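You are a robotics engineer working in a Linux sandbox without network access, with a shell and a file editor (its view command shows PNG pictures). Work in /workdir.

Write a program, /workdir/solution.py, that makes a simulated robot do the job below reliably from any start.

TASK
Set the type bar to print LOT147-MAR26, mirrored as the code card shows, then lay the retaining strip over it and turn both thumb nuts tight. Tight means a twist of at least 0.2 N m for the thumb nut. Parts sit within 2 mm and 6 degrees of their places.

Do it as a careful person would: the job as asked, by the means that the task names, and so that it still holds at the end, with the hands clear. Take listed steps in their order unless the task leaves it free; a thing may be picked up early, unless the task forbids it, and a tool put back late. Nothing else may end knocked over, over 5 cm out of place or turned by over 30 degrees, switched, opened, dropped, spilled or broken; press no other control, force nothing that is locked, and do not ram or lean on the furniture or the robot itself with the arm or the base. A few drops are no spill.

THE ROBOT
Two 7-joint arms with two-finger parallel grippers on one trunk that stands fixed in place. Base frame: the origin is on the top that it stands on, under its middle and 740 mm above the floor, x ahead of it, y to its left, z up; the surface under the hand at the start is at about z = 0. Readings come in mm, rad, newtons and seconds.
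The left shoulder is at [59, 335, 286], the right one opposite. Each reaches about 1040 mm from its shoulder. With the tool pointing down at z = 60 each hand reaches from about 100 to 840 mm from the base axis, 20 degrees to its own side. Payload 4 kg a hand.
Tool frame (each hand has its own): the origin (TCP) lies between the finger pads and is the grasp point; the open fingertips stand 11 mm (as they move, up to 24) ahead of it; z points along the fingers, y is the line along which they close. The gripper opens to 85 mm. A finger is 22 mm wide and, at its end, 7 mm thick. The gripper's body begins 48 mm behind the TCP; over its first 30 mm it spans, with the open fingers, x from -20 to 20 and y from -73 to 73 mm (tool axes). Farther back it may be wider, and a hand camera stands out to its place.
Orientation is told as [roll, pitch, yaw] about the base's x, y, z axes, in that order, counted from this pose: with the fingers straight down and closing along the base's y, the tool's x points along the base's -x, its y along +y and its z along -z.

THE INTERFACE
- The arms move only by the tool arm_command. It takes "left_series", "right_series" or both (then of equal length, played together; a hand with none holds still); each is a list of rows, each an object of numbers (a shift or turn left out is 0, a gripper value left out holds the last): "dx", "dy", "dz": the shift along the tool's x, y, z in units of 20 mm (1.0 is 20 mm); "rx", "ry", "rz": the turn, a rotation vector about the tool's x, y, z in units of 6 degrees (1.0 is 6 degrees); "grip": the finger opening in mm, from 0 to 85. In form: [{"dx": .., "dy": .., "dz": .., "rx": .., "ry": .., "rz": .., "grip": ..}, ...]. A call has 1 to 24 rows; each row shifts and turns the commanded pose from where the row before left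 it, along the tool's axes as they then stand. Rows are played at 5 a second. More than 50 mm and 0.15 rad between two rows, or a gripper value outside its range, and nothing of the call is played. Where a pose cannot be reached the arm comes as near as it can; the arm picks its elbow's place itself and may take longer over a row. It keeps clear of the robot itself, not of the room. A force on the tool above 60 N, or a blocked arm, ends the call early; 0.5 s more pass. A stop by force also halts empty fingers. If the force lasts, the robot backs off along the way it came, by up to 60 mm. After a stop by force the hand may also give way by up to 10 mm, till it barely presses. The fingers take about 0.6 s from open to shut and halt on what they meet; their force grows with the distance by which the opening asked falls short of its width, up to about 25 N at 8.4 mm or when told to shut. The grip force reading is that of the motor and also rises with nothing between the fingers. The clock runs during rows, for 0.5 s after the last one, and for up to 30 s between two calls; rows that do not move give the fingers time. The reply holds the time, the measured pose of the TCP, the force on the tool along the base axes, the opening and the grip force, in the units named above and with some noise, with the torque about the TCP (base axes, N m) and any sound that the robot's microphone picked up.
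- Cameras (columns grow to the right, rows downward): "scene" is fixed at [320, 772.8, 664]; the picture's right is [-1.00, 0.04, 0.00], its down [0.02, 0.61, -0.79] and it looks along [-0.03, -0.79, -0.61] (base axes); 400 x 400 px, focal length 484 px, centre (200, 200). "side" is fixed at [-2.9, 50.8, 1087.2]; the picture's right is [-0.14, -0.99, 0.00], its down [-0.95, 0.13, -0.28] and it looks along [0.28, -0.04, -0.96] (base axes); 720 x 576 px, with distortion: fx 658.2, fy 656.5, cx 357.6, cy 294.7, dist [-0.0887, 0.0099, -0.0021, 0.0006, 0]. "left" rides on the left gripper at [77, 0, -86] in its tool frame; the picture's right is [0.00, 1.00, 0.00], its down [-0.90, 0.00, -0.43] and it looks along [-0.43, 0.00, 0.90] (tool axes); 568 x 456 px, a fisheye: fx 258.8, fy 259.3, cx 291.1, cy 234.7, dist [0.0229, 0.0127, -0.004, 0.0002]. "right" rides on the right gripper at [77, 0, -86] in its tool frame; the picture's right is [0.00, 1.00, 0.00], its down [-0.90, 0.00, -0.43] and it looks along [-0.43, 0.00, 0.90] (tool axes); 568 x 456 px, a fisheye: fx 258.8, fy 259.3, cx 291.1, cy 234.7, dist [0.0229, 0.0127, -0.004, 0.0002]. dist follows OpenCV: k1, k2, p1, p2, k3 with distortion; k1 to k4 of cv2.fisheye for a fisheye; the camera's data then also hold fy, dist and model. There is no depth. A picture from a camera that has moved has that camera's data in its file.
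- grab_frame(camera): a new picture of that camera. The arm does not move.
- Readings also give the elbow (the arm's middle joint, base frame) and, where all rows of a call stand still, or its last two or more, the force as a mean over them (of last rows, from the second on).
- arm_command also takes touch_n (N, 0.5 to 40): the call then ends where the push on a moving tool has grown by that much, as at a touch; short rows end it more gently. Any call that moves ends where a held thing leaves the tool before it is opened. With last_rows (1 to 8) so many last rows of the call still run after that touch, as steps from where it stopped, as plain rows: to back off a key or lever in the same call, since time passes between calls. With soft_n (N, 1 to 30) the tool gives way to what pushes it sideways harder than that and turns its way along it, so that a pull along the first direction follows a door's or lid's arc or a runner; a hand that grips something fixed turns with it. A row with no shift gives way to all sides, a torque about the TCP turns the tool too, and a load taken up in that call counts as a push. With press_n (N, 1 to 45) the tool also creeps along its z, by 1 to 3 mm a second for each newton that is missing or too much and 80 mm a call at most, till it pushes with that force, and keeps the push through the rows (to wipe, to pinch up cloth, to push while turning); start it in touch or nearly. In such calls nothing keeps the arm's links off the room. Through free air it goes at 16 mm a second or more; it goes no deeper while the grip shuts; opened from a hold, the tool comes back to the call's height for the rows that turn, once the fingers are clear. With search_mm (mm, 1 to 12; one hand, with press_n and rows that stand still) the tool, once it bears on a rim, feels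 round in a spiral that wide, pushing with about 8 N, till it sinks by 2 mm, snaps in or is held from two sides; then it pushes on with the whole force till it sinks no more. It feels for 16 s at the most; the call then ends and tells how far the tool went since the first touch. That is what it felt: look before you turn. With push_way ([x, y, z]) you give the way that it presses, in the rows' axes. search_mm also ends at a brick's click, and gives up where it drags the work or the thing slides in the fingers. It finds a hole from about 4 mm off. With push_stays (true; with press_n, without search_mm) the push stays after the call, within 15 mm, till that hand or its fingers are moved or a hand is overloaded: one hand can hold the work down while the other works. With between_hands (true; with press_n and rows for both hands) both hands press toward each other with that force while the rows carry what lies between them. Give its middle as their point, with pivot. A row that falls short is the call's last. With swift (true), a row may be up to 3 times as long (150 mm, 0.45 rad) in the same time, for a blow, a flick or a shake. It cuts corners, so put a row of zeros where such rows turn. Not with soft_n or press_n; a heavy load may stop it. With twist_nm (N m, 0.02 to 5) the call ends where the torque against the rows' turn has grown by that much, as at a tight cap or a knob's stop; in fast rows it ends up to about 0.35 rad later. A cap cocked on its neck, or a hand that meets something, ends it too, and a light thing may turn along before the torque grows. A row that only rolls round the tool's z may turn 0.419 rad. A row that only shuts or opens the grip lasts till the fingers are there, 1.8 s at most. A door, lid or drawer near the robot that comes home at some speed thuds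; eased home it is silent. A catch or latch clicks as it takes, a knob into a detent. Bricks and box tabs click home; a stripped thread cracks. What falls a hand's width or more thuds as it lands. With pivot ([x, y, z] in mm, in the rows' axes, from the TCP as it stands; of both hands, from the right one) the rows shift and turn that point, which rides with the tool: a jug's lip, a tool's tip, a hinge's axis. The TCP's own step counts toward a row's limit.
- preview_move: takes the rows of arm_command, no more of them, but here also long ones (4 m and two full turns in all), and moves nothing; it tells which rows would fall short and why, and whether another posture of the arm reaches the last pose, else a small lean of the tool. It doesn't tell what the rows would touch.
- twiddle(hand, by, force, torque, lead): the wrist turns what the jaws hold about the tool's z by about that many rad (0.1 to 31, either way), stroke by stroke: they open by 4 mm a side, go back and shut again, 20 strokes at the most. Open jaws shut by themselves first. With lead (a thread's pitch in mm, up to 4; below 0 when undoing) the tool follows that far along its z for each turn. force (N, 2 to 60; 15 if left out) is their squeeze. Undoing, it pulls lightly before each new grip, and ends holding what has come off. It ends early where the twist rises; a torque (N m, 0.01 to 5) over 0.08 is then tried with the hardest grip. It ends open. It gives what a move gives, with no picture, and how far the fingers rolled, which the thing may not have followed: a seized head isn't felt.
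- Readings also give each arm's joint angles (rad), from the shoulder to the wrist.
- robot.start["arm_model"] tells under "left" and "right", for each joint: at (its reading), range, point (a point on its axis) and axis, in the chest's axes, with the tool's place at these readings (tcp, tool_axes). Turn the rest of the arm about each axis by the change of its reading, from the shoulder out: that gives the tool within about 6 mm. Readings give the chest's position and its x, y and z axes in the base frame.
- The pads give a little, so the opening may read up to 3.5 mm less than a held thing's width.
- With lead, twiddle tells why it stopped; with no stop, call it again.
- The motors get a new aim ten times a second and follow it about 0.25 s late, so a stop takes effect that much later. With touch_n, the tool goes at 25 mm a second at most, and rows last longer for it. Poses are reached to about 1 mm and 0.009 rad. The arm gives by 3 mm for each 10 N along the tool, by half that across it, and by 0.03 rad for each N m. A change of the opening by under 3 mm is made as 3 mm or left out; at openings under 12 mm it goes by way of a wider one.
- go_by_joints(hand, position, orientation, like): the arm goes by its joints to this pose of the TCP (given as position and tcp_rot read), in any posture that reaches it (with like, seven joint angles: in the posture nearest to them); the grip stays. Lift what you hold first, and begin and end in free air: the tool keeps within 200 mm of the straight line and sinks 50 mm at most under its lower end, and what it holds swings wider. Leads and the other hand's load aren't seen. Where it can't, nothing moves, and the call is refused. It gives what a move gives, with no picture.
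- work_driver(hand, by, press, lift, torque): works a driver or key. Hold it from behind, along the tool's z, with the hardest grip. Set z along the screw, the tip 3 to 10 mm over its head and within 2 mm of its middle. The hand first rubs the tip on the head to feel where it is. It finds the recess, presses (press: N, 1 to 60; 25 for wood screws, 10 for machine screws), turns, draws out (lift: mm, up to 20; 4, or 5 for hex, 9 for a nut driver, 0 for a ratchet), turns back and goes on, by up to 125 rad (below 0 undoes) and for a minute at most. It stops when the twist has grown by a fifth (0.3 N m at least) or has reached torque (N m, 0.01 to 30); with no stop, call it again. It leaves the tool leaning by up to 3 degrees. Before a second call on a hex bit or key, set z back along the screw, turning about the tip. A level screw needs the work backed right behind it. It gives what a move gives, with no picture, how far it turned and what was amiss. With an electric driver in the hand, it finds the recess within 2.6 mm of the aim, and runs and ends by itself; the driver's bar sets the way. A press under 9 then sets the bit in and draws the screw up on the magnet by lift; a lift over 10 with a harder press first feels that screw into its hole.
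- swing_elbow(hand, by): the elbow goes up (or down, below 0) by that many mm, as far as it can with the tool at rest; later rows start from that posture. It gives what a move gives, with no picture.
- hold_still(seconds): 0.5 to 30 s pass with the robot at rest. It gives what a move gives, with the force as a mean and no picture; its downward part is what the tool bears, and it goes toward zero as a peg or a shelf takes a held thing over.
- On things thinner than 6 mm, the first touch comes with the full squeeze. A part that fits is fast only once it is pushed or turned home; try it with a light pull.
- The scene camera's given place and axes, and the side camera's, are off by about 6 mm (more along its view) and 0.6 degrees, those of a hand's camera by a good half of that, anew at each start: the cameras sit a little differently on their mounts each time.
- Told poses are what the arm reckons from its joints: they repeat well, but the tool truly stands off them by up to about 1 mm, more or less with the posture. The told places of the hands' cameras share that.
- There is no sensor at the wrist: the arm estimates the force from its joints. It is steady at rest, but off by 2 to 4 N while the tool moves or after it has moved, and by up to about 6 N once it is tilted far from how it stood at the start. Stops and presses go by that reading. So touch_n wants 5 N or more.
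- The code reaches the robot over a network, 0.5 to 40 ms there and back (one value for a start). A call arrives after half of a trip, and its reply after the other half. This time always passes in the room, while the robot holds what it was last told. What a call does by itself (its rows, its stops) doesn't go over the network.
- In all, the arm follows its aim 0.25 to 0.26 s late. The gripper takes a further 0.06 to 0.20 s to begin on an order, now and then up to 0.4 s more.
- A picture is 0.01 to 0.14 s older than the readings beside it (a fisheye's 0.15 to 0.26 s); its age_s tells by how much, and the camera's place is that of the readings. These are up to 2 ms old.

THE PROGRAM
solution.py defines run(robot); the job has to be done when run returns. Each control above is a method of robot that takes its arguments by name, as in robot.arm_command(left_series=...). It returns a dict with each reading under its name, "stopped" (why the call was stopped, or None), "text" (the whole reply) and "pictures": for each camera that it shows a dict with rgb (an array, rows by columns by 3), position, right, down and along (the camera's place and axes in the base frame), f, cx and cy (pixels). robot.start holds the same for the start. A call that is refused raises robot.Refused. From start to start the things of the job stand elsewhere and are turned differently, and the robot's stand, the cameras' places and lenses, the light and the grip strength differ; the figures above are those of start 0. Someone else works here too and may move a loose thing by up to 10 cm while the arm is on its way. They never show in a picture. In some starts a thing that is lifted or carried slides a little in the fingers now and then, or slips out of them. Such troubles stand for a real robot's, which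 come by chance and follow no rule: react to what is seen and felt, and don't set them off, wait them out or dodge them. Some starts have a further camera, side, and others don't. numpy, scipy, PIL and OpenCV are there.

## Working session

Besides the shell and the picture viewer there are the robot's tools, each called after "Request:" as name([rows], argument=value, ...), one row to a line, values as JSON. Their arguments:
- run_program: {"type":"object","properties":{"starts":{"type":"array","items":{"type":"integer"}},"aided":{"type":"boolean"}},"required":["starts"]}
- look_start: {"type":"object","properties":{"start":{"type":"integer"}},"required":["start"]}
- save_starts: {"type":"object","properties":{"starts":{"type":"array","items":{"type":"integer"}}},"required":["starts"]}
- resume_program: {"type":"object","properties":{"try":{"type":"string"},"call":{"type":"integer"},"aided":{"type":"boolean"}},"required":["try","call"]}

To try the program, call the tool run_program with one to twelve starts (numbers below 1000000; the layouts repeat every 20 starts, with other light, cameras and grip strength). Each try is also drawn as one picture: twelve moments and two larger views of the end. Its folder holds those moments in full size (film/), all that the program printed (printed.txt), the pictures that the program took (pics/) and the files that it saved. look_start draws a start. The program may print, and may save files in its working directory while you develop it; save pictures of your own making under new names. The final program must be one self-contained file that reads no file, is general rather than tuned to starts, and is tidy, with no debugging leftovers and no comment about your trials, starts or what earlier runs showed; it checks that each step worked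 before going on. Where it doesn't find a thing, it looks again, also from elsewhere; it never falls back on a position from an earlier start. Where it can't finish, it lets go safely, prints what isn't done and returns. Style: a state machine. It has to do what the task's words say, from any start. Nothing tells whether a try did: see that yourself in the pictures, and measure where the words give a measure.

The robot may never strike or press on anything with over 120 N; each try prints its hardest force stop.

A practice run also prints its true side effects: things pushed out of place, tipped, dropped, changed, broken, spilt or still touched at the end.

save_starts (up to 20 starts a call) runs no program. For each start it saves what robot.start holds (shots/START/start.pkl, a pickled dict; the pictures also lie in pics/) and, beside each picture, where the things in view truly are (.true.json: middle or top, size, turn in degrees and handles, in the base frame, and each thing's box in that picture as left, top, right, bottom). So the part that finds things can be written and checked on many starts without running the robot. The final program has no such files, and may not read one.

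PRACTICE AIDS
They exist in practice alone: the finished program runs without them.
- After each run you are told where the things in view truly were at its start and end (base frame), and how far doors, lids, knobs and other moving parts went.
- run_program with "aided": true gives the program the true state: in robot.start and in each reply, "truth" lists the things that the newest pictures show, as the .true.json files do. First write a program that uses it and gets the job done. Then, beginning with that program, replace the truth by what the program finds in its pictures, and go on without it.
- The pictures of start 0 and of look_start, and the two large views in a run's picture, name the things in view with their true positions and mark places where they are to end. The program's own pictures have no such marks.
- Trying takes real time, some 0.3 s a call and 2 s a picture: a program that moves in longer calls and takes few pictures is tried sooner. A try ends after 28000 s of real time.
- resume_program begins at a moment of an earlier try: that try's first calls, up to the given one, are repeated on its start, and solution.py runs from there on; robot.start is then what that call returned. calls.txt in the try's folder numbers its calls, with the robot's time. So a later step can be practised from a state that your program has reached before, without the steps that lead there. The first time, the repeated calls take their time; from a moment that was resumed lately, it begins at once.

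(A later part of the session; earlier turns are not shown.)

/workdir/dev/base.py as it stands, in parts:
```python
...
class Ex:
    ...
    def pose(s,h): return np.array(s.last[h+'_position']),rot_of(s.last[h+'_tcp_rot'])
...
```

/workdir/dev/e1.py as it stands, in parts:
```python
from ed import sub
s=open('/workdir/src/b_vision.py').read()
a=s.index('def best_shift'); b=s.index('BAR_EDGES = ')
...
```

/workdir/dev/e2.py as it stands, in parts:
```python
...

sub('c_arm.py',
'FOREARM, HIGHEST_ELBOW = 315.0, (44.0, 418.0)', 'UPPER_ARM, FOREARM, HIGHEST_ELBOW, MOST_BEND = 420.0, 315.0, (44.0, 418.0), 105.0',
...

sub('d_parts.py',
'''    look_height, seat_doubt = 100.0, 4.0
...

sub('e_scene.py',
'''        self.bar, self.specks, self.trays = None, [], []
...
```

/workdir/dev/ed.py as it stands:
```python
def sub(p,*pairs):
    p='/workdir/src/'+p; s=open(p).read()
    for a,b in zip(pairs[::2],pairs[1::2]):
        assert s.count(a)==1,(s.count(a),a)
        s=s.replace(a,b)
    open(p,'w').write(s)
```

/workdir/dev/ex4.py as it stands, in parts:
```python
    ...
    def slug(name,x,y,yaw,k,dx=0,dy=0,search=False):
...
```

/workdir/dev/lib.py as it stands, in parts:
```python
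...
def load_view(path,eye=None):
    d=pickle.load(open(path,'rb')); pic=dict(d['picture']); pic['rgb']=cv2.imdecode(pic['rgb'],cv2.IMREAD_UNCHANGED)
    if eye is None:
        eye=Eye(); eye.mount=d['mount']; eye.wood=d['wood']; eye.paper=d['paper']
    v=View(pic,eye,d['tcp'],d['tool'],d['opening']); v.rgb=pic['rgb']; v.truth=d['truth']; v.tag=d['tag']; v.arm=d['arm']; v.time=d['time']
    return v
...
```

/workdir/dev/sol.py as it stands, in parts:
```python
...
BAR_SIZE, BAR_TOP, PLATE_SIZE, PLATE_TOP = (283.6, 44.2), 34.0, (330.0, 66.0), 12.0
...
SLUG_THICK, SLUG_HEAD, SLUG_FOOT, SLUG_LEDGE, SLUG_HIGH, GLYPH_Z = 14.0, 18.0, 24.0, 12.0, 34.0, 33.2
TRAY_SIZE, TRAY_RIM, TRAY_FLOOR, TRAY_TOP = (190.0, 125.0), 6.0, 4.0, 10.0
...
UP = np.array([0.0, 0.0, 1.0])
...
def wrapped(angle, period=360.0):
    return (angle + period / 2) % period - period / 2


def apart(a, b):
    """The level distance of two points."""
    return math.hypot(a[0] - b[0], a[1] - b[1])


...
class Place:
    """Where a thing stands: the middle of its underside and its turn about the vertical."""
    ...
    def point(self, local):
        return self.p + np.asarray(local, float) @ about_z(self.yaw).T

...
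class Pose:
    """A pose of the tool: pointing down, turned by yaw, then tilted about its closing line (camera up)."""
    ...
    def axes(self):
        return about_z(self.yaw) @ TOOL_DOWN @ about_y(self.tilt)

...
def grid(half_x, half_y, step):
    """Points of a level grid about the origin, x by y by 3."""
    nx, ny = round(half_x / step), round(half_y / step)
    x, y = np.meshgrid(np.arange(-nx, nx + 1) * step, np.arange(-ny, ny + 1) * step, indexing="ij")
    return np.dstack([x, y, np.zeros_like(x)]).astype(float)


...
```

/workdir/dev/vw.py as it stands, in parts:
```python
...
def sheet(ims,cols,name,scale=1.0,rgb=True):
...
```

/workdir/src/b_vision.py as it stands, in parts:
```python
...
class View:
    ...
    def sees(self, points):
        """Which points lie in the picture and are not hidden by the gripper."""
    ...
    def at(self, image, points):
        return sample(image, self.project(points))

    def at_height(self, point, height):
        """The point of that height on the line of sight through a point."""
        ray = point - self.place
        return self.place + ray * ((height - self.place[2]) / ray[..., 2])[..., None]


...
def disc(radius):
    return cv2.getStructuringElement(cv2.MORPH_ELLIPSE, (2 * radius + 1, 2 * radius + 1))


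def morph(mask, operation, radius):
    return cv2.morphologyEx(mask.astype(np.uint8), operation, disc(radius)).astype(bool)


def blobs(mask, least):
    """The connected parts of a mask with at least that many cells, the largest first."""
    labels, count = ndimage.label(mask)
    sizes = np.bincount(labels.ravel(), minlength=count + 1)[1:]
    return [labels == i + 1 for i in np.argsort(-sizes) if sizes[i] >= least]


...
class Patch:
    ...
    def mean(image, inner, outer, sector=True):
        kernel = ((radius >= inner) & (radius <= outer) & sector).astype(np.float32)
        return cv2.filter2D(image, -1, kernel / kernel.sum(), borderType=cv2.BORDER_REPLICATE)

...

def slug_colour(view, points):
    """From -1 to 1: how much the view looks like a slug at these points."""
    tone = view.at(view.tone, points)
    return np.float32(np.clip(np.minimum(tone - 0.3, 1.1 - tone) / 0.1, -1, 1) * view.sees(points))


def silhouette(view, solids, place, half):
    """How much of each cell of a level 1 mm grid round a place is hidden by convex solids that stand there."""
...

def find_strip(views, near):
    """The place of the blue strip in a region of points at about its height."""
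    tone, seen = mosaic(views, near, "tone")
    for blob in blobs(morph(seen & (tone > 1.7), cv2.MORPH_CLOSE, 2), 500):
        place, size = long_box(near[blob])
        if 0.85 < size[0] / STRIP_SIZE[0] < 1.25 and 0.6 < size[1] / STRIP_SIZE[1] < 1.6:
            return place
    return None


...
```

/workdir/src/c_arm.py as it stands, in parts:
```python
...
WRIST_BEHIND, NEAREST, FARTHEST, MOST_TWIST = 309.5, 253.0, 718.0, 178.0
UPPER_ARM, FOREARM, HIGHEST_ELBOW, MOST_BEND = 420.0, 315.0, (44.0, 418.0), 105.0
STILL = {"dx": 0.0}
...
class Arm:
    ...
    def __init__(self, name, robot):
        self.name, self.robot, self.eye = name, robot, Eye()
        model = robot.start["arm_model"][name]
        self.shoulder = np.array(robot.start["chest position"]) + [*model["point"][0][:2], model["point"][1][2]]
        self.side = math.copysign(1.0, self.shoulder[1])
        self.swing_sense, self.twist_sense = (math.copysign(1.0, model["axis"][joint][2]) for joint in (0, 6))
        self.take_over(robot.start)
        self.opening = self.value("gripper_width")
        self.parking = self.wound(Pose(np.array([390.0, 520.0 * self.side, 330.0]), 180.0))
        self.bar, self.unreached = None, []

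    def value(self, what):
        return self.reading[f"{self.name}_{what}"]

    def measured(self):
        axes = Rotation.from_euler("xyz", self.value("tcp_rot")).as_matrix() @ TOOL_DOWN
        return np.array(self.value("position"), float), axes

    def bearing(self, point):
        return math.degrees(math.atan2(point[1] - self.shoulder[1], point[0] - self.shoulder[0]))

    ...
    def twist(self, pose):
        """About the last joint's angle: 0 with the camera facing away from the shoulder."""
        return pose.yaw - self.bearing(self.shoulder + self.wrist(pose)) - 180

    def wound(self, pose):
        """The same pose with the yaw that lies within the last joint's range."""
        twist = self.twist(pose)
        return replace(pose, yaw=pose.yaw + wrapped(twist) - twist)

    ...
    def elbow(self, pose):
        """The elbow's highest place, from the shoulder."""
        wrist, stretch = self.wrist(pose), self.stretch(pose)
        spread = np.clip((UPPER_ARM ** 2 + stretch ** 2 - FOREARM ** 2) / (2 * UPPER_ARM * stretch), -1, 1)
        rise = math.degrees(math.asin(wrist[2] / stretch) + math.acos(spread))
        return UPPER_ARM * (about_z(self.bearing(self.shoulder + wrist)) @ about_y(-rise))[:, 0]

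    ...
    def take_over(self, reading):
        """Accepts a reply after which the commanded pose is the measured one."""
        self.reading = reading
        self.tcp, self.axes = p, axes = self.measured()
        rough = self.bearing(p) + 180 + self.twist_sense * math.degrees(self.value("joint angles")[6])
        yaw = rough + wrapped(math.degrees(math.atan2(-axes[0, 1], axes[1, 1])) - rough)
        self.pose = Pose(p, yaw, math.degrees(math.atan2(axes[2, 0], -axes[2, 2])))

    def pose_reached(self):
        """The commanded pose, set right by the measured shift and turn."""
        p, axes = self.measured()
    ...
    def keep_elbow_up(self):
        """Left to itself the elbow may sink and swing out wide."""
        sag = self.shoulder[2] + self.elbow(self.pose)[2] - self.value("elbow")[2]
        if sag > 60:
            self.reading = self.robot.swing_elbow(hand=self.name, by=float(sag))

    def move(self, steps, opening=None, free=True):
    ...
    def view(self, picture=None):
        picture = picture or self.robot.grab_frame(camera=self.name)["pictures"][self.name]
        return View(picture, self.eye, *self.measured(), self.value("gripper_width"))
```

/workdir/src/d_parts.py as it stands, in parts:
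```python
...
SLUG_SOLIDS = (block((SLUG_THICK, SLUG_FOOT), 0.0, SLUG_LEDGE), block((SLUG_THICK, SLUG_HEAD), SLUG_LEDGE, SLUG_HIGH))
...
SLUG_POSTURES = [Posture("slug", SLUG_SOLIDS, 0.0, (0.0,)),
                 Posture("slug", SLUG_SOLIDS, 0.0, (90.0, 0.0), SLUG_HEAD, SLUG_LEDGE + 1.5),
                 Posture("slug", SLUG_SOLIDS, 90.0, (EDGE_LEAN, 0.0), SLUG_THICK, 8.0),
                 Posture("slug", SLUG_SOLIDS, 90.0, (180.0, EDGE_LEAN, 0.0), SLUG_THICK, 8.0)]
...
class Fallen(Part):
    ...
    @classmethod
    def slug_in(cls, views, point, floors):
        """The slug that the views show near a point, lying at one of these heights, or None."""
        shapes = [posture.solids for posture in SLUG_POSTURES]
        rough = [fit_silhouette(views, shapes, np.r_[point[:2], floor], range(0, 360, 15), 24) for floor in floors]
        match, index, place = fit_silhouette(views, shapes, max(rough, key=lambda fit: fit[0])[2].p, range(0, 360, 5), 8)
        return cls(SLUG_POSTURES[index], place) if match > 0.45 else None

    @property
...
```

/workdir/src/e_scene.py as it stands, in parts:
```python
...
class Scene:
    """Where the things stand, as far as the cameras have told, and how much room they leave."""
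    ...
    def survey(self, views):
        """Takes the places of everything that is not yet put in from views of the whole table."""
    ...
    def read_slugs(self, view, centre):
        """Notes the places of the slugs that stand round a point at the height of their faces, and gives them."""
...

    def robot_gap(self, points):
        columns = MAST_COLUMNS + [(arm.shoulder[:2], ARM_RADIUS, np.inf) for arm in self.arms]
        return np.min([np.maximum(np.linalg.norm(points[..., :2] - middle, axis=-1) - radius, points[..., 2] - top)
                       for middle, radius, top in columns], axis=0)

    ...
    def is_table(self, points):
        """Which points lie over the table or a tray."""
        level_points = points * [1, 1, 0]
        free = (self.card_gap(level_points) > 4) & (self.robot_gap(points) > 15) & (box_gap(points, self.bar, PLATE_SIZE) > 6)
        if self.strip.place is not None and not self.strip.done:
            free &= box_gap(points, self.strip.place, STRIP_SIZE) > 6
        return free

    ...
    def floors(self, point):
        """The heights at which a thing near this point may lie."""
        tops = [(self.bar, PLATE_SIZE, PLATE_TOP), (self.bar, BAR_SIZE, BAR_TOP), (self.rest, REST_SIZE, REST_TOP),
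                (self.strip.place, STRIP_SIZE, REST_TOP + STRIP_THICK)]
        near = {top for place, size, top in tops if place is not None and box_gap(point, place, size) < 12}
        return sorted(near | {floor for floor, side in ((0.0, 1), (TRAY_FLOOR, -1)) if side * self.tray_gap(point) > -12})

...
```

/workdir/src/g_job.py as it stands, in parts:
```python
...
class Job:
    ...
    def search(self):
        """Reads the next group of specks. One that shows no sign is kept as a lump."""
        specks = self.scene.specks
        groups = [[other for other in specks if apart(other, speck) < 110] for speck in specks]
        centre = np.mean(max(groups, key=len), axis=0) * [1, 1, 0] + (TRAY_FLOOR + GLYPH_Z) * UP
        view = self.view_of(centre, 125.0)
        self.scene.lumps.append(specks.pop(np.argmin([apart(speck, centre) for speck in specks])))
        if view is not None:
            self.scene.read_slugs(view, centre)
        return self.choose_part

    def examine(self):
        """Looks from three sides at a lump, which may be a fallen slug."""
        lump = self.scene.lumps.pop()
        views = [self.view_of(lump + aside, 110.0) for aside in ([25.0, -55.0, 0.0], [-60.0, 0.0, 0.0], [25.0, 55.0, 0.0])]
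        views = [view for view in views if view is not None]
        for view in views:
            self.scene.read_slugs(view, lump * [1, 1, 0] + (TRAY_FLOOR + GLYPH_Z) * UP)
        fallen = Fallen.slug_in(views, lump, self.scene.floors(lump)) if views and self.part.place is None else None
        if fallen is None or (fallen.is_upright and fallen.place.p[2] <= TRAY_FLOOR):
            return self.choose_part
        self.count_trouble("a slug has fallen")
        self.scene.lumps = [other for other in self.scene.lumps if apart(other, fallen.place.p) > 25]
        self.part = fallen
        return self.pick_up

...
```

```bash
cd /workdir; for s in 66; do echo == $s; grep -v "in hand exp\|sits \|calibrate\|strip \[\|survey\|recover\|carry\|put_in" runs/021_start$s/log.txt | cut -c1-215 | head -120; done; grep -B4 -A2 "strip has shifted" runs/021_start60/log.txt | cut -c1-200; grep "swing\|elbows" runs/021_start60/log.txt | cut -c1-150
```

```text
== 66
grab keys ['stopped', 'text', 'taken', 'truth', 'pictures']
29 v14 t84 c1 l search:slug L TMA-1367 specks 8 lumps []
32 v15 t92 c2 r search:slug L LOTMARF-1234567 specks 1 lumps []
35 v16 t98 c2 r find_part:slug L [337.4, -244.2, 4.0]@270.7 true [([337.0, -244.0, 21.0], -88.0, 0)]
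39 v18 t104 c0 r pick_up:slug L [337.3, -241.2, 43.9]@270.7 final True w 18.1
   DROP at [291.6, -145.5, 99.3]@270.2
49 v19 t112 c0 r check_seat:slug L [337.4, -244.2, 4.0]@270.7 true [([306.0, -191.0, 15.0], -86.0, 99)]
62 v25 t136 c1 l search:slug L TMA-1367 specks 6 lumps []
64 v26 t144 c1 r search:slug L OTMARF-1234567 specks 0 lumps []
78 v31 t170 c1 l search:slug L TMA-1367 specks 7 lumps []
80 v32 t178 c1 r search:slug L OTMARF-1234567 specks 2 lumps []
83 v33 t180 c2 r search:slug L OTMARF-1234567 specks 1 lumps []
85 v34 t189 c1 l search:slug L OTMARF-1234567 specks 0 lumps [[315.0, 249.0]]
      silhouette -0.63 0 [309.5, 245.9, 0.0]@0.0
      silhouette -0.64 0 [309.5, 249.9, 0.0]@155.0
88 v35 t194 c4 l examine:slug L 
105 v42 t227 c1 l search:slug L TMA-1367 specks 6 lumps []
108 v43 t234 c1 r search:slug L OTMARF-1234567 specks 1 lumps []
111 v44 t236 c1 r search:slug L OTMARF-1234567 specks 0 lumps [[322.0, -190.0]]
      silhouette 0.58 2 [303.9, -190.1, 4.0]@180.0
      silhouette 0.56 2 [305.9, -190.1, 4.0]@185.0
113 v45 t242 c5 r examine:slug L (97.76516601842533, 0.0) [305.9, -190.1, 4.0]@185.0 [346.9, -202.1, 110.0]@270.0 q [0.7, 0.351, 0.356, 2.227, -0.213, 0.593, 1.389] true [('letter l slug', [306.0, -191.0, 15.0], -86
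119 v48 t255 c0 r pick_up:fallen slug [305.9, -190.1, 35.8]@185.0 final False w 14.1
      call 125 arm_command r [424.8, -179.6, 31.4] F [-0.5, -1.2, 1.2] w 14.1 stopped in row 7 (right hand): TOUCH  
123 v48 t262 c0 r set_down:fallen slug (97.76516601842533, 0.0) [424.8, -179.6, 0.0]@-90.1 [424.8, -179.6, 61.4]@269.9 q [0.576, 0.583, 0.265, 2.019, -0.274, 0.572, 1.443] true []
127 v48 t273 c0 r turn_over:fallen slug (0.0,) [424.8, -179.6, 0.0]@-90.1 [424.8, -198.2, 72.2]@269.9t56 q [-0.648, 0.953, -0.445, 2.054, -0.869, 0.759, 2.697] true []
      call 144 arm_command r [425.2, -164.6, 34.4] F [-1.8, -2.0, -0.3] w 14.1 stopped in row 7 (right hand): TOUCH  
136 v48 t284 c0 r set_down:fallen slug (0.0,) [424.8, -179.6, 0.0]@-90.1 [424.8, -164.3, 64.4]@269.9t-42 q [1.096, 0.953, 0.511, 1.6, 0.15, 1.152, 0.794] true []
157 v52 t311 c1 l search:slug L TMA-1367 specks 7 lumps []
159 v53 t319 c2 r search:slug L OTMARF-1234567 specks 1 lumps []
162 v54 t322 c2 r search:slug L OTMARF-1234567 specks 0 lumps [[424.0, -175.0]]
164 v55 t328 c5 r examine:slug L 
170 v58 t338 c2 r find_part:slug L [424.8, -178.8, 0.0]@-0.5 true [([425.0, -180.0, 17.0], 0.0, 0)]
174 v60 t344 c0 r pick_up:slug L [421.8, -178.8, 39.9]@179.5 final True w 18.1
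      swing {'hand': 'right', 'by': 110.05011166667464} [110.0, -176.9, 675.0] [264.4, -90.2, 106.3] time: 351.2|left_position: [390.3, 519.6, 329.3]|left_tcp_rot: [0.002, -0.002, 3.142]|left_ft_force: [-0.4, -0.9, 
      call 184 arm_command r [265.1, -89.5, 62.5] F [0.3, -0.5, 1.7] w 18.1 stopped in row 10 (right hand): TOUCH  
186 v62 t359 c0 r check_seat:slug L [265.1, -92.7, 22.0]@-90.1 true [([265.0, -94.0, 39.0], -90.0, 0)]
188 v63 t372 c1 l find_part:slug O [280.0, -242.3, 4.0]@-94.8 true [([279.0, -243.0, 21.0], -95.0, 0)]
194 v65 t377 c0 l pick_up:slug O [280.3, -239.3, 43.9]@85.2 final True w 18.1
   DROP at [270.6, -134.4, 99.1]@88.2
204 v66 t386 c0 l check_seat:slug O [280.0, -242.3, 4.0]@-94.8 true [([278.0, -180.0, 15.0], -91.0, 75)]
217 v72 t415 c1 l search:slug O LTMA-1367 specks 5 lumps []
220 v73 t422 c1 r search:slug O LTMARF-1234567 specks 0 lumps []
234 v78 t451 c1 l search:slug O LTMA-1367 specks 5 lumps []
236 v79 t458 c2 r search:slug O LTMARF-1234567 specks 0 lumps []
250 v84 t487 c1 l search:slug O LTMA-1367 specks 6 lumps []
      swing {'hand': 'left', 'by': 68.6399105183292} [158.1, 316.9, 695.1] [390.2, 520.3, 329.0] time: 493.5|left_position: [390.2, 520.3, 329.0]|left_tcp_rot: [0.003, 0.002, 3.141]|left_ft_force: [0.7, -2.1, 0.2]|l
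252 v85 t497 c2 r search:slug O LTMARF-1234567 specks 1 lumps []
256 v86 t500 c2 r search:slug O LTMARF-1234567 specks 0 lumps [[283.0, -188.0]]
      silhouette 0.72 1 [278.2, -179.9, 4.0]@90.0
      silhouette 0.77 1 [278.2, -179.9, 4.0]@95.0
258 v87 t506 c7 r examine:slug O (90.0, 0.0) [278.2, -179.9, 4.0]@95.0 [308.2, -199.9, 110.0]@270.0 q [0.585, 0.288, 0.133, 2.316, -0.079, 0.546, 1.18] true [('letter o slug', [278.0, -180.0, 15.0], -91.0, 75)]
264 v90 t518 c0 r pick_up:fallen slug [278.2, -179.9, 35.7]@275.0 final False w 23.9
      call 270 arm_command r [364.7, -89.7, 31.6] F [1.0, -0.2, 1.6] w 23.9 stopped in row 8 (right hand): TOUCH  
268 v90 t525 c0 r set_down:fallen slug (90.0, 0.0) [365.0, -89.5, 0.0]@89.9 [365.0, -89.5, 61.6]@269.9 q [0.737, 0.565, 0.103, 2.037, -0.113, 0.539, 1.014] true []
      call 279 arm_command l [368.4, 15.5, 124.4] F [0.0, 0.5, -0.7] w 31.3   ('q', [0.468, 0.564, 0.18, 2.431, -1.957, 0.855, 2.906], [264.0, 233.1, 641.1])
      call 280 arm_command l [364.7, -67.4, 90.8] F [1.3, 0.8, -3.3] w 31.3   ('q', [0.504, 0.808, 0.101, 2.236, -1.925, 1.009, 2.997], [329.1, 188.1, 576.0])
      call 281 arm_command l [365.4, -67.0, 37.5] F [0.7, -0.8, -1.4] w 31.3   ('q', [0.654, 0.988, 0.305, 2.215, -2.007, 1.223, 3.054], [342.9, 120.0, 516.1])
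      call 282 arm_command l [364.9, -67.1, 37.8] F [0.5, 0.1, -1.3] w 31.3   ('q', [0.656, 0.986, 0.304, 2.218, -2.011, 1.223, 3.056], [342.9, 120.0, 516.1])
      call 283 arm_command l [364.8, -66.8, 24.8] F [0.2, 0.8, -1.2] w 31.3   ('q', [0.695, 1.035, 0.356, 2.208, -2.028, 1.281, 3.056], [343.0, 102.1, 499.2])
      call 284 arm_command l [364.8, -66.7, 24.9] F [0.2, 0.8, -1.2] w 0.0   ('q', [0.695, 1.035, 0.356, 2.208, -2.028, 1.281, 3.056], [343.0, 102.1, 499.2])
   !! Trouble('the fingers did not close on the fallen slug')
272 v90 t542 c0 l turn_over:fallen slug (90.0, 0.0) [365.0, -89.5, 0.0]@89.9 [365.0, -66.6, 24.3]@89.9t56 q [0.695, 1.035, 0.356, 2.208, -2.028, 1.281, 3.056] true []
      call 285 arm_command l [364.8, -66.7, 24.8] F [0.2, 0.8, -1.2] w 8.0   ('q', [0.695, 1.035, 0.356, 2.208, -2.028, 1.281, 3.056], [343.0, 102.1, 499.2])
      call 286 arm_command l [365.1, -66.4, 63.0] F [1.4, 1.7, -1.3] w 8.0   ('q', [0.703, 0.922, 0.377, 2.234, -1.97, 1.239, 2.981], [320.2, 117.0, 538.0])
      swing {'hand': 'left', 'by': 61.53991051832918} [154.9, 318.9, 695.9] [390.0, 519.9, 329.6] time: 558.9|left_position: [390.0, 519.9, 329.6]|left_tcp_rot: [-0.002, -0.001, 3.138]|left_ft_force: [0.7, 0.4, 0.7]
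301 v94 t579 c1 l search:slug O LTMA-1367 specks 6 lumps []
304 v95 t587 c1 r search:slug O LTMARF-1234567 specks 1 lumps []
307 v96 t590 c2 r search:slug O LTMARF-1234567 specks 0 lumps [[386.0, -41.0]]
      silhouette 0.74 1 [385.6, -36.9, 0.0]@90.0
      silhouette 0.81 1 [385.6, -37.9, 0.0]@95.0
309 v97 t597 c7 r examine:slug O (90.0, 0.0) [385.6, -37.9, 0.0]@95.0 [410.6, -52.9, 110.0]@270.0 q [0.848, 0.569, 0.271, 1.799, -0.202, 0.801, 1.093] true [('letter o slug', [386.0, -37.0, 7.0], 98.0, 90)]
315 v100 t611 c0 r pick_up:fallen slug [385.6, -37.9, 30.8]@185.0 final False w 34.0
      call 322 arm_command r [365.6, -29.0, 31.1] F [-0.1, -1.7, 1.3] w 34.0 stopped in row 8 (right hand): TOUCH  
319 v100 t622 c0 r set_down:fallen slug (90.0, 0.0) [365.1, -29.5, 0.0]@-90.1 [365.1, -29.5, 61.1]@359.9 q [0.648, 0.639, -0.182, 1.894, 0.183, 0.623, 2.197] true [('letter o slug', [386.0, -37.0, 7.0], 98.0, 90)]
      call 329 arm_command r [365.1, -52.9, 90.6] F [0.2, 0.8, 0.7] w 31.3   ('q', [-0.686, 1.321, -1.183, 2.306, -1.393, -0.143, 3.032], [368.2, -594.9, 396.2])
      swing {'hand': 'right', 'by': 181.84809484298063} [370.1, -576.1, 429.0] [365.4, -52.8, 90.3] time: 632.2|left_position: [390.0, 519.7, 329.5]|left_tcp_rot: [0.002, 0.005, 3.14]|left_ft_force: [2.1, -0.7, -0.1
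      call 330 swing_elbow r [365.4, -52.8, 90.3] F [0.6, 0.8, 0.6] w 31.3  {'right hand out of reach, approached as far as the arm can': 'row 1'} ('q', [-0.649, 1.237, -1.091, 2.306, -0.784, -0.026, 2.409], [370.1,
      call 331 arm_command r [365.5, -52.4, 36.7] F [-0.1, 1.0, 2.3] w 31.3   ('q', [-0.648, 1.419, -1.035, 2.278, -0.674, -0.113, 2.452], [386.0, -587.0, 355.0])
      swing {'hand': 'right', 'by': 167.03688100906447} [404.0, -511.1, 447.9] [365.4, -52.4, 36.8] time: 638.4|left_position: [390.0, 519.8, 329.6]|left_tcp_rot: [0.002, 0.005, 3.14]|left_ft_force: [2.1, -0.7, -0.1
      call 332 swing_elbow r [365.4, -52.4, 36.8] F [0.3, -0.1, 0.6] w 31.3  {'right hand out of reach, approached as far as the arm can': 'row 1'} ('q', [-0.466, 1.185, -0.726, 2.283, 1.288, -0.319, 0.421], [404.0,
      swing {'hand': 'right', 'by': 74.1368810090645} [409.9, -350.0, 519.1] [365.7, -52.4, 37.0] time: 641.2|left_position: [390.0, 519.8, 329.6]|left_tcp_rot: [0.002, 0.005, 3.14]|left_ft_force: [2.0, -0.7, -0.1]|
324 v100 t645 c0 r turn_over:fallen slug (0.0,) [365.1, -29.5, 0.0]@-90.1 [365.1, -52.4, 72.3]@269.9t56 q [-0.047, 0.873, -0.15, 2.314, 1.487, -0.864, 0.056] true [('letter o slug', [386.0, -37.0, 7.0], 98.0, 90)]
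      swing {'hand': 'right', 'by': 60.48286849385386} [147.1, -2.0, 533.9] [365.4, -12.4, 119.9] time: 652.9|left_position: [390.0, 519.7, 329.6]|left_tcp_rot: [0.002, 0.005, 3.14]|left_ft_force: [2.0, -0.7, -0.1]|
      call 344 swing_elbow r [365.4, -12.4, 119.9] F [0.1, -3.0, -0.9] w 18.1  {'right hand out of reach, approached as far as the arm can': 'row 1'} 
      call 347 arm_command r [365.4, -12.8, 40.9] F [-1.9, -1.3, 1.0] w 18.1 stopped in row 8 (right hand): TOUCH  ('q', [1.45, 1.152, 0.894, 1.37, 2.752, -1.361, -2.171], [114.1, 53.1, 452.0])
      swing {'hand': 'right', 'by': 63.06171350466411} [156.9, 12.8, 510.2] [365.8, -12.6, 70.5] time: 660.5|left_position: [390.0, 519.8, 329.6]|left_tcp_rot: [0.002, 0.005, 3.14]|left_ft_force: [2.0, -0.7, -0.2]|l
      call 350 swing_elbow r [365.8, -12.6, 70.5] F [-1.3, -2.3, -0.8] w 27.5  {'right hand out of reach, approached as far as the arm can': 'row 1'} 
338 v100 t660 c0 r set_down:fallen slug (0.0,) [365.1, -29.5, 0.0]@-90.1 [365.1, -12.2, 70.9]@269.9t-34 q [1.312, 1.0, 0.579, 1.356, 3.037, -1.354, -2.382] true [('letter o slug', [386.0, -37.0, 7.0], 98.0, 90)]
      call 358 go_by_joints r [390.6, -519.8, 330.2] F [-0.3, -1.2, 0.2] w 85.3   
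362 v104 t700 c1 l search:slug O LTMA-1367 specks 6 lumps []
364 v105 t708 c1 r search:slug O LTMARF-1234567 specks 1 lumps []
367 v106 t711 c1 r search:slug O LOTMARF-1234567 specks 0 lumps []
369 v107 t717 c1 r find_part:slug O [365.2, -29.8, 0.0]@-91.6 true [([365.0, -30.0, 17.0], 89.0, 0)]
373 v109 t723 c0 r pick_up:slug O [365.3, -26.8, 39.9]@268.4 final True w 18.1
      call 382 arm_command r [264.8, -73.9, 62.3] F [0.3, -0.7, 2.4] w 18.1 stopped in row 10 (right hand): TOUCH  
384 v111 t733 c0 r check_seat:slug O [264.9, -76.0, 22.0]@-90.1 true [([265.0, -77.0, 39.0], 91.0, 0)]
386 v112 t744 c1 l find_part:slug T [407.1, 256.2, 4.0]@83.4 true [([407.0, 256.0, 21.0], 84.0, 0)]
391 v114 t750 c0 l pick_up:slug T [406.8, 253.2, 43.9]@263.4 final True w 18.1
   DROP at [353.6, 137.1, 94.5]@198.3
401 v115 t761 c0 l check_seat:slug T [407.1, 256.2, 4.0]@83.4 true [([366.0, 158.0, 17.0], 29.0, 0)]
414 v121 t789 c1 l search:slug T LOMA-1367 specks 6 lumps []
417 v122 t796 c1 r search:slug T LOMARF-1234567 specks 1 lumps []
420 v123 t804 c1 l search:slug T LOTMARF-1234567 specks 0 lumps []
423 v124 t811 c1 l find_part:slug T [365.2, 158.0, -0.0]@28.8 true [([366.0, 158.0, 17.0], 29.0, 0)]
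427 v126 t818 c0 l pick_up:slug T [362.6, 156.5, 39.9]@208.8 final True w 18.1
      call 436 arm_command l [264.7, -56.5, 62.4] F [0.2, -2.5, -0.4] w 18.1 stopped in row 10 (left hand): TOUCH  
438 v128 t830 c0 l check_seat:slug T [265.2, -59.3, 22.0]@-90.0 true [([265.0, -59.0, 39.0], -90.0, 0)]
      call 453 arm_command l [264.7, -0.7, 59.3] F [2.5, 0.7, 1.0] w 42.0 stopped in row 15 (left hand): TOUCH  
      unevenness 0.006
      unevenness 0.003
457 v134 t857 c1 l find_part:right thumb nut [346.0, 94.5, 0.0]@-90.1 true [([310.0, 248.0, 6.0], -137.0, 0), ([346.0, 94.0, 6.0], -152.0, 0)]
461 v136 t864 c1 l pick_up:right thumb nut [346.0, 94.5, 26.6]@119.9 final True w 26.0
   DROP at [296.0, -39.4, 91.6]@123.0
471 v137 t874 c0 l check_seat:right thumb nut [346.0, 94.5, 0.0]@-90.1 true [([310.0, 248.0, 6.0], -137.0, 0), ([352.0, 21.0, 6.0], 9.0, 180)]
      unevenness 0.088
      unevenness 0.100
484 v143 t902 c1 r find_part:right thumb nut [352.4, 21.6, 0.0]@-90.1 true [('thumb nut', [352.0, 21.0, 6.0], 9.0, 180)]
488 v145 t909 c0 r pick_up:fallen thumb nut [352.4, 21.6, 26.6]@314.9 final False w 25.6
      call 494 arm_command r [364.9, 30.8, 26.1] F [-0.2, -2.3, 0.8] w 25.6 stopped in row 8 (right hand): TOUCH  
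      in hand exp [394.5, 0.0, 11.8]@-89.9 moved [0.14, 0.52, 0.0] -0.1 true [([395.0, 0.0, 16.0], -90.0, 0)]
256 v76 t504 c0 l pick_up:retaining strip [394.1, -0.3, 36.6]@90.0 final True w 42.1
      strip [213.8, 2.5, 66.3]@-90.4 [ 0.1 -0. ] 0.83
      in hand exp [213.8, 0.8, 66.1]@-90.5 moved [-1.64, 0.06, 0.0] 0.1 true [([215.0, 1.0, 71.0], -90.0, 0)]
   !! Trouble('the retaining strip has shifted in the fingers')
261 v77 t506 c0 l carry:retaining strip 
263 v78 t508 c0 l recover:retaining strip 
      swing {'hand': 'right', 'by': 157.2603738126129} [314.1, -633.1, 430.2] [314.1, -109.1, 91.1] time: 300.8|left_position: [389.1, 520.7, 329.5]|l
      call 147 swing_elbow r [314.1, -109.1, 91.1] F [-0.2, -1.0, 0.0] w 27.3  {'right hand out of reach, approached as far as the arm can': 'row 1'} 
      swing {'hand': 'right', 'by': 158.01147932494814} [357.9, -579.1, 449.0] [313.1, -109.2, 48.7] time: 307.0|left_position: [389.1, 520.7, 329.5]|
      call 149 swing_elbow r [313.1, -109.2, 48.7] F [0.6, 1.5, -0.9] w 27.3  {'right hand out of reach, approached as far as the arm can': 'row 1'} (
      swing {'hand': 'right', 'by': 74.01147932494814} [397.9, -425.1, 519.1] [313.4, -109.4, 48.3] time: 309.7|left_position: [389.1, 520.7, 329.5]|l
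      swing {'hand': 'right', 'by': 83.10483954738811} [108.0, 12.0, 525.9] [314.4, -75.1, 90.6] time: 322.3|left_position: [389.2, 520.5, 329.6]|left
      call 161 swing_elbow r [314.4, -75.1, 90.6] F [-0.2, 0.2, 0.0] w 14.0  {'right hand out of reach, approached as far as the arm can': 'row 1'} 
      swing {'hand': 'right', 'by': 76.25657202343126} [108.1, 20.1, 513.9] [314.6, -75.0, 73.1] time: 328.4|left_position: [389.2, 520.5, 329.6]|left
      call 167 swing_elbow r [314.6, -75.0, 73.1] F [0.9, 2.2, 1.2] w 23.5  {'right hand out of reach, approached as far as the arm can': 'row 1'} 
      swing {'hand': 'left', 'by': 62.72296672084167} [92.0, 57.0, 605.0] [213.9, -122.5, 68.4] time: 779.7|left_position: [213.9, -122.5, 68.4]|left_
      swing {'hand': 'left', 'by': 63.02296672084174} [101.9, 62.0, 607.0] [214.3, -123.5, 68.8] time: 797.8|left_position: [214.3, -123.5, 68.8]|left
      swing {'hand': 'left', 'by': 60.82296672084169} [93.0, 57.9, 605.0] [214.3, -123.1, 68.9] time: 819.0|left_position: [214.3, -123.1, 68.9]|left_
      swing {'hand': 'left', 'by': 65.02296672084174} [101.9, 60.9, 607.0] [214.0, -123.2, 68.3] time: 837.0|left_position: [214.0, -123.2, 68.3]|left
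      swing {'hand': 'left', 'by': 61.72296672084167} [93.9, 57.9, 605.1] [214.0, -123.1, 68.7] time: 857.5|left_position: [214.0, -123.1, 68.7]|left_
      swing {'hand': 'left', 'by': 64.72296672084167} [100.0, 61.0, 607.0] [214.2, -122.6, 69.0] time: 877.0|left_position: [214.2, -122.6, 69.0]|left
      swing {'hand': 'left', 'by': 61.922966720841714} [93.1, 58.1, 604.9] [213.4, -122.9, 68.8] time: 894.2|left_position: [213.4, -122.9, 68.8]|left
      swing {'hand': 'left', 'by': 62.18019807863436} [77.9, 72.9, 618.1] [214.1, -122.8, 103.6] time: 909.1|left_position: [214.1, -122.8, 103.6]|lef
elbows right min y ('r', 327.0, -644.9, 365.0, 312.9, -109.1, 48.8) left max y ('l', 117.9, 373.0, 700.0, 390.1, 520.4, 331.2)
```

```bash
cd /workdir/dev; cat > e3.py <<'E'
from ed import sub
s=open('/workdir/src/b_vision.py').read()
a=s.index('def slug_colour'); b=s.index('def find_strip')
s=s[:a]+'''def silhouette(view, solids, middle, half):
    """How much of each cell of a level 1 mm grid round a point is hidden by convex solids."""
    fine = np.zeros((8 * half + 4, 8 * half + 4), np.uint8)
    for solid in solids:
        corners = 4 * ((view.at_height(solid, middle[2]) - middle)[:, 1::-1] + half) + 1.5
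        cv2.fillConvexPoly(fine, cv2.convexHull(np.round(corners).astype(np.int32)), 255)
    return cv2.resize(fine, None, fx=0.25, fy=0.25, interpolation=cv2.INTER_AREA) / np.float32(255)


def slug_colour(view, known, middle, half):
    """From -1 to 1: how much each cell of that grid looks like a slug; 0 where known solids account for it."""
    points = grid(half, half, 1.0) + middle
    tone, unknown = view.at(view.tone, points), 1 - cv2.dilate(silhouette(view, known, middle, half), disc(1))
    return np.float32(np.clip(np.minimum(tone - 0.3, 1.1 - tone) / 0.1, -1, 1) * view.sees(points) * unknown)


def fit_silhouette(views, known, shapes, middle, turns, reach):
    """Tries shapes, each a list of convex solids, at these turns and within reach of a point, on the slug-coloured
    patches of the views. Gives the best one's match, 1 where it covers a patch exactly, its index and its place."""
    half, trials = 40, []
    pale = [slug_colour(view, known, middle, half + reach) for view in views]
    for (index, solids), turn in itertools.product(enumerate(shapes), turns):
        shadows = [silhouette(view, Place(middle, turn).point(solids), middle, half) for view in views]
        score = sum(cv2.matchTemplate(image, shadow, cv2.TM_CCORR)
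                    - cv2.matchTemplate(np.maximum(image, 0), cv2.dilate(shadow, disc(3)) - shadow, cv2.TM_CCORR)
                    for image, shadow in zip(pale, shadows))
        i, j = np.unravel_index(np.argmax(score), score.shape)
        trials.append((score[i, j], score[i, j] / np.sum(shadows), index, Place(middle + [i - reach, j - reach, 0], turn)))
    return max(trials, key=lambda trial: trial[0])[1:]


'''+s[b:]
open('/workdir/src/b_vision.py','w').write(s)
sub('d_parts.py','''    def slug_in(cls, views, point, floors):
        """The slug that the views show near a point, lying at one of these heights, or None."""
        shapes = [posture.solids for posture in SLUG_POSTURES]
        rough = [fit_silhouette(views, shapes, np.r_[point[:2], floor], range(0, 360, 15), 24) for floor in floors]
        match, index, place = fit_silhouette(views, shapes, max(rough, key=lambda fit: fit[0])[2].p, range(0, 360, 5), 8)
        return cls(SLUG_POSTURES[index], place) if match > 0.45 else None
''','''    def slug_in(cls, views, point, scene):
        """The slug without a sign that the views show near a point, or None."""
        shapes, known = [posture.solids for posture in SLUG_POSTURES], scene.read_solids()
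        rough = max((fit_silhouette(views, known, shapes, np.r_[point[:2], floor], range(0, 360, 15), 24)
                     for floor in scene.floors(point)), key=lambda fit: fit[0])
        match, index, place = fit_silhouette(views, known, shapes, rough[2].p, range(0, 360, 5), 8)
        return cls(SLUG_POSTURES[index], place) if match > 0.4 else None
''')
sub('e_scene.py','''    def robot_gap(self''','''    def read_solids(self):
        return [solid for slug in self.slugs.values() if slug.place is not None for solid in slug.place.point(SLUG_SOLIDS)]

    def find_lumps(self, view, centre):
        """Notes what looks like a slug round a point and has shown no sign."""
        middle, half = np.r_[centre[:2], 20.0], 120
        points = grid(half, half, 1.0) + middle
        pale = slug_colour(view, self.read_solids(), middle, half) > 0.5
        pale &= self.is_table(view.at_height(points, 0.0)) & self.is_table(view.at_height(points, BAR_TOP))
        for blob in blobs(morph(pale, cv2.MORPH_OPEN, 4), 200):
            lump = points[blob].mean(axis=0)
            if blob.sum() < 2000 and all(apart(lump, other) > 20 for other in self.specks + self.lumps):
                self.lumps.append(lump)

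    def robot_gap(self''')
sub('g_job.py','''            self.scene.read_slugs(view, centre)
''','''            self.scene.read_slugs(view, centre)
            self.scene.find_lumps(view, centre)
''','Fallen.slug_in(views, lump, self.scene.floors(lump))','Fallen.slug_in(views, lump, self.scene)')
sub('c_arm.py','''        """Left to itself the elbow may sink and swing out wide."""
        sag = self.shoulder[2] + self.elbow(self.pose)[2] - self.value("elbow")[2]
        if sag > 60:
            self.reading = self.robot.swing_elbow(hand=self.name, by=float(sag))
''','''        """Left to itself the elbow may sink and swing out wide."""
        off = self.value("elbow") - self.shoulder - self.elbow(self.pose)
        if off[2] < -40 and self.side * self.value("elbow")[1] > WIDEST_ELBOW:
            self.reading = self.robot.swing_elbow(hand=self.name, by=-float(off[2]))
''','UPPER_ARM, FOREARM, HIGHEST_ELBOW, MOST_BEND = 420.0, 315.0, (44.0, 418.0), 105.0','UPPER_ARM, FOREARM, HIGHEST_ELBOW, WIDEST_ELBOW, MOST_BEND = 420.0, 315.0, (44.0, 418.0), 560.0, 105.0',
'''        self.take_over(robot.start)
''','''        self.pose = None
        self.take_over(robot.start)
''',
'''        """Accepts a reply after which the commanded pose is the measured one."""
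        self.reading = reading
        self.tcp, self.axes = p, axes = self.measured()
        rough = self.bearing(p) + 180 + self.twist_sense * math.degrees(self.value("joint angles")[6])
        yaw = rough + wrapped(math.degrees(math.atan2(-axes[0, 1], axes[1, 1])) - rough)
        self.pose = Pose(p, yaw, math.degrees(math.atan2(axes[2, 0], -axes[2, 2])))
''','''        """Accepts a reply after which the commanded pose is the measured one."""
        self.reading = reading
        self.tcp, self.axes = p, axes = self.measured()
        yaw = math.degrees(math.atan2(-axes[0, 1], axes[1, 1]))
        self.pose = self.wound(Pose(p, yaw, math.degrees(math.atan2(axes[2, 0], -axes[2, 2]))))
        last_joint = self.twist_sense * math.degrees(self.value("joint angles")[6])
        if not self.is_contorted and abs(self.twist(self.pose)) > 160 and abs(last_joint - self.twist(self.pose)) > 180:
            self.pose = replace(self.pose, yaw=self.pose.yaw + math.copysign(360.0, last_joint))
''','''        self.pose = None
''','')
E
python e3.py; cat > t39.py <<'E'
from lib import *
import time
mk=lambda:Scene([types.SimpleNamespace(shoulder=np.array([59,s*335,286.])) for s in (1,-1)])
def scene_for(run,first):
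    V=[load_view(f'/workdir/runs/{run}/view_{i:03d}.pkl') for i in range(2,6)]
    sc=mk(); sc.survey(V)
    if first!=2: sc.survey([load_view(f'/workdir/runs/{run}/view_{i:03d}.pkl') for i in range(first,first+4)])
    return sc
for run,first,ss in [('021_start63',21,(25,26)),('021_start66',21,(25,26)),('021_start66',68,(72,73)),('021_start64',37,(41,42)),('020_start63',21,(25,26))]+[(r,2,(14,15)) for r in sorted(os.listdir('/workdir/runs')) if r[:3] in('015','021')]:
    sc=scene_for(run,first)
    for k in ss:
        v=load_view(f'/workdir/runs/{run}/view_{k:03d}.pkl')
        if not v.tag.startswith('search'): print('  tag',v.tag); continue
        specks=sc.specks
        groups = [[other for other in specks if apart(other, speck) < 110] for speck in specks]
        centre = np.mean(max(groups, key=len), axis=0) * [1, 1, 0] + (TRAY_FLOOR + GLYPH_Z) * UP
        sc.lumps.append(specks.pop(np.argmin([apart(speck, centre) for speck in specks])))
        sc.read_slugs(v,centre); sc.find_lumps(v,centre)
    print(run,first,''.join(s for s,p in sc.slugs.items() if p.place is not None),'specks',[np.round(x[:2]).tolist() for x in sc.specks],'lumps',[np.round(x[:2]).tolist() for x in sc.lumps],[(t['centre']) for t in v.truth if 'slug' in t['name'] and t.get('tilt',0)>20])
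E
python t39.py
```

```text
021_start63 21 OTMARF-1234567 specks [] lumps [] [[253.0, -223.0, 17.0]]
021_start66 21 OTMARF-1234567 specks [] lumps [[307.0, -189.0], [221.0, -172.0]] [[306.0, -191.0, 15.0]]
021_start66 68 TMARF-1234567 specks [] lumps [[280.0, -189.0]] [[278.0, -180.0, 15.0]]
021_start64 37 TMARF-1234567 specks [[346.0, -294.0]] lumps [] [[336.0, -302.0, 19.0]]
020_start63 21 OTMAF-1234567 specks [[285.0, -251.0]] lumps [] [[278.0, -236.0, 11.0], [288.0, -271.0, 11.0]]
015_start41 2 OTMARF-1234567 specks [[305.0, -383.0]] lumps [] []
015_start44 2 LOTMARF-1234567 specks [] lumps [] []
015_start45 2 LOTMARF-1234567 specks [] lumps [] []
  tag calibrate:
  tag calibrate:
015_start46 2  specks [[335.0, -199.0], [458.0, 211.0], [401.0, 219.0], [278.0, -198.0], [463.0, 255.0], [470.0, 298.0], [475.0, 341.0], [407.0, 262.0], [419.0, 350.0], [333.0, -291.0], [334.0, -246.0], [273.0, -333.0], [413.0, 305.0], [274.0, -245.0], [274.0, -290.0]] lumps [] []
015_start47 2 LOTMARF-1234567 specks [] lumps [] []
015_start49 2 LOTMARF-1234567 specks [] lumps [] []
015_start50 2 LOTMARF-1234567 specks [] lumps [] []
015_start51 2 LOTMARF-1234567 specks [] lumps [] []
  tag survey:
  tag survey:
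015_start52 2  specks [[375.0, 210.0], [353.0, -357.0], [431.0, 212.0], [374.0, 166.0], [431.0, 167.0], [433.0, -286.0], [365.0, -314.0], [420.0, -330.0], [444.0, -243.0], [373.0, 254.0], [389.0, -227.0], [430.0, 255.0], [377.0, -271.0], [374.0, 298.0], [430.0, 298.0]] lumps [] []
015_start53 2 LOTMARF-1234567 specks [] lumps [] []
015_start54 2 LOTMARF-1234567 specks [] lumps [] []
015_start55 2 OTMARF-1234567 specks [[284.0, -346.0]] lumps [] []
021_start60 2 LOTMARF-1234567 specks [] lumps [] []
021_start63 2 LOTMARF-1234567 specks [] lumps [] []
021_start64 2 LOTMARF-1234567 specks [] lumps [] []
021_start66 2 LOTMARF-1234567 specks [[316.0, 259.0]] lumps [] []
```

```bash
cd /workdir/dev; cat > t40.py <<'E'
exec(open('t39.py').read().split('for run,first,ss')[0])
ims=[]
for run,first,ss in [('021_start63',21,(25,26)),('021_start66',21,(25,26))]:
    sc=scene_for(run,first)
    for k in ss:
        v=load_view(f'/workdir/runs/{run}/view_{k:03d}.pkl')
        specks=sc.specks
        groups = [[other for other in specks if apart(other, speck) < 110] for speck in specks]
        centre = np.mean(max(groups, key=len), axis=0) * [1, 1, 0] + (TRAY_FLOOR + GLYPH_Z) * UP
        sc.lumps.append(specks.pop(np.argmin([apart(speck, centre) for speck in specks])))
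        sc.read_slugs(v,centre)
    print(centre,v.place)
    m=np.r_[centre[:2],20.]; P=grid(120,120,1.0)+m
    e=slug_colour(v,sc.read_solids(),m,120); free=sc.is_table(v.at_height(P,0.))&sc.is_table(v.at_height(P,BAR_TOP))
    ims+=[v.at(v.rgb,P)[::-1,::-1],np.uint8(np.dstack([127*e+127,127*e+127,(127*e+127)*free]))[::-1,::-1],cv2.applyColorMap(np.uint8(np.clip((v.at(v.tone,P)+1)*85,0,255)),cv2.COLORMAP_JET)[::-1,::-1,::-1]]
sheet(ims,3,'a.png',1.6)
E
python t40.py
```

```text
[ 251.70289646 -306.09299887   37.2       ] [ 310.00407695 -297.40293994  213.54867024]
[ 294.86699992 -254.45709849   37.2       ] [ 294.27627692 -244.13951758  206.71457953]
```

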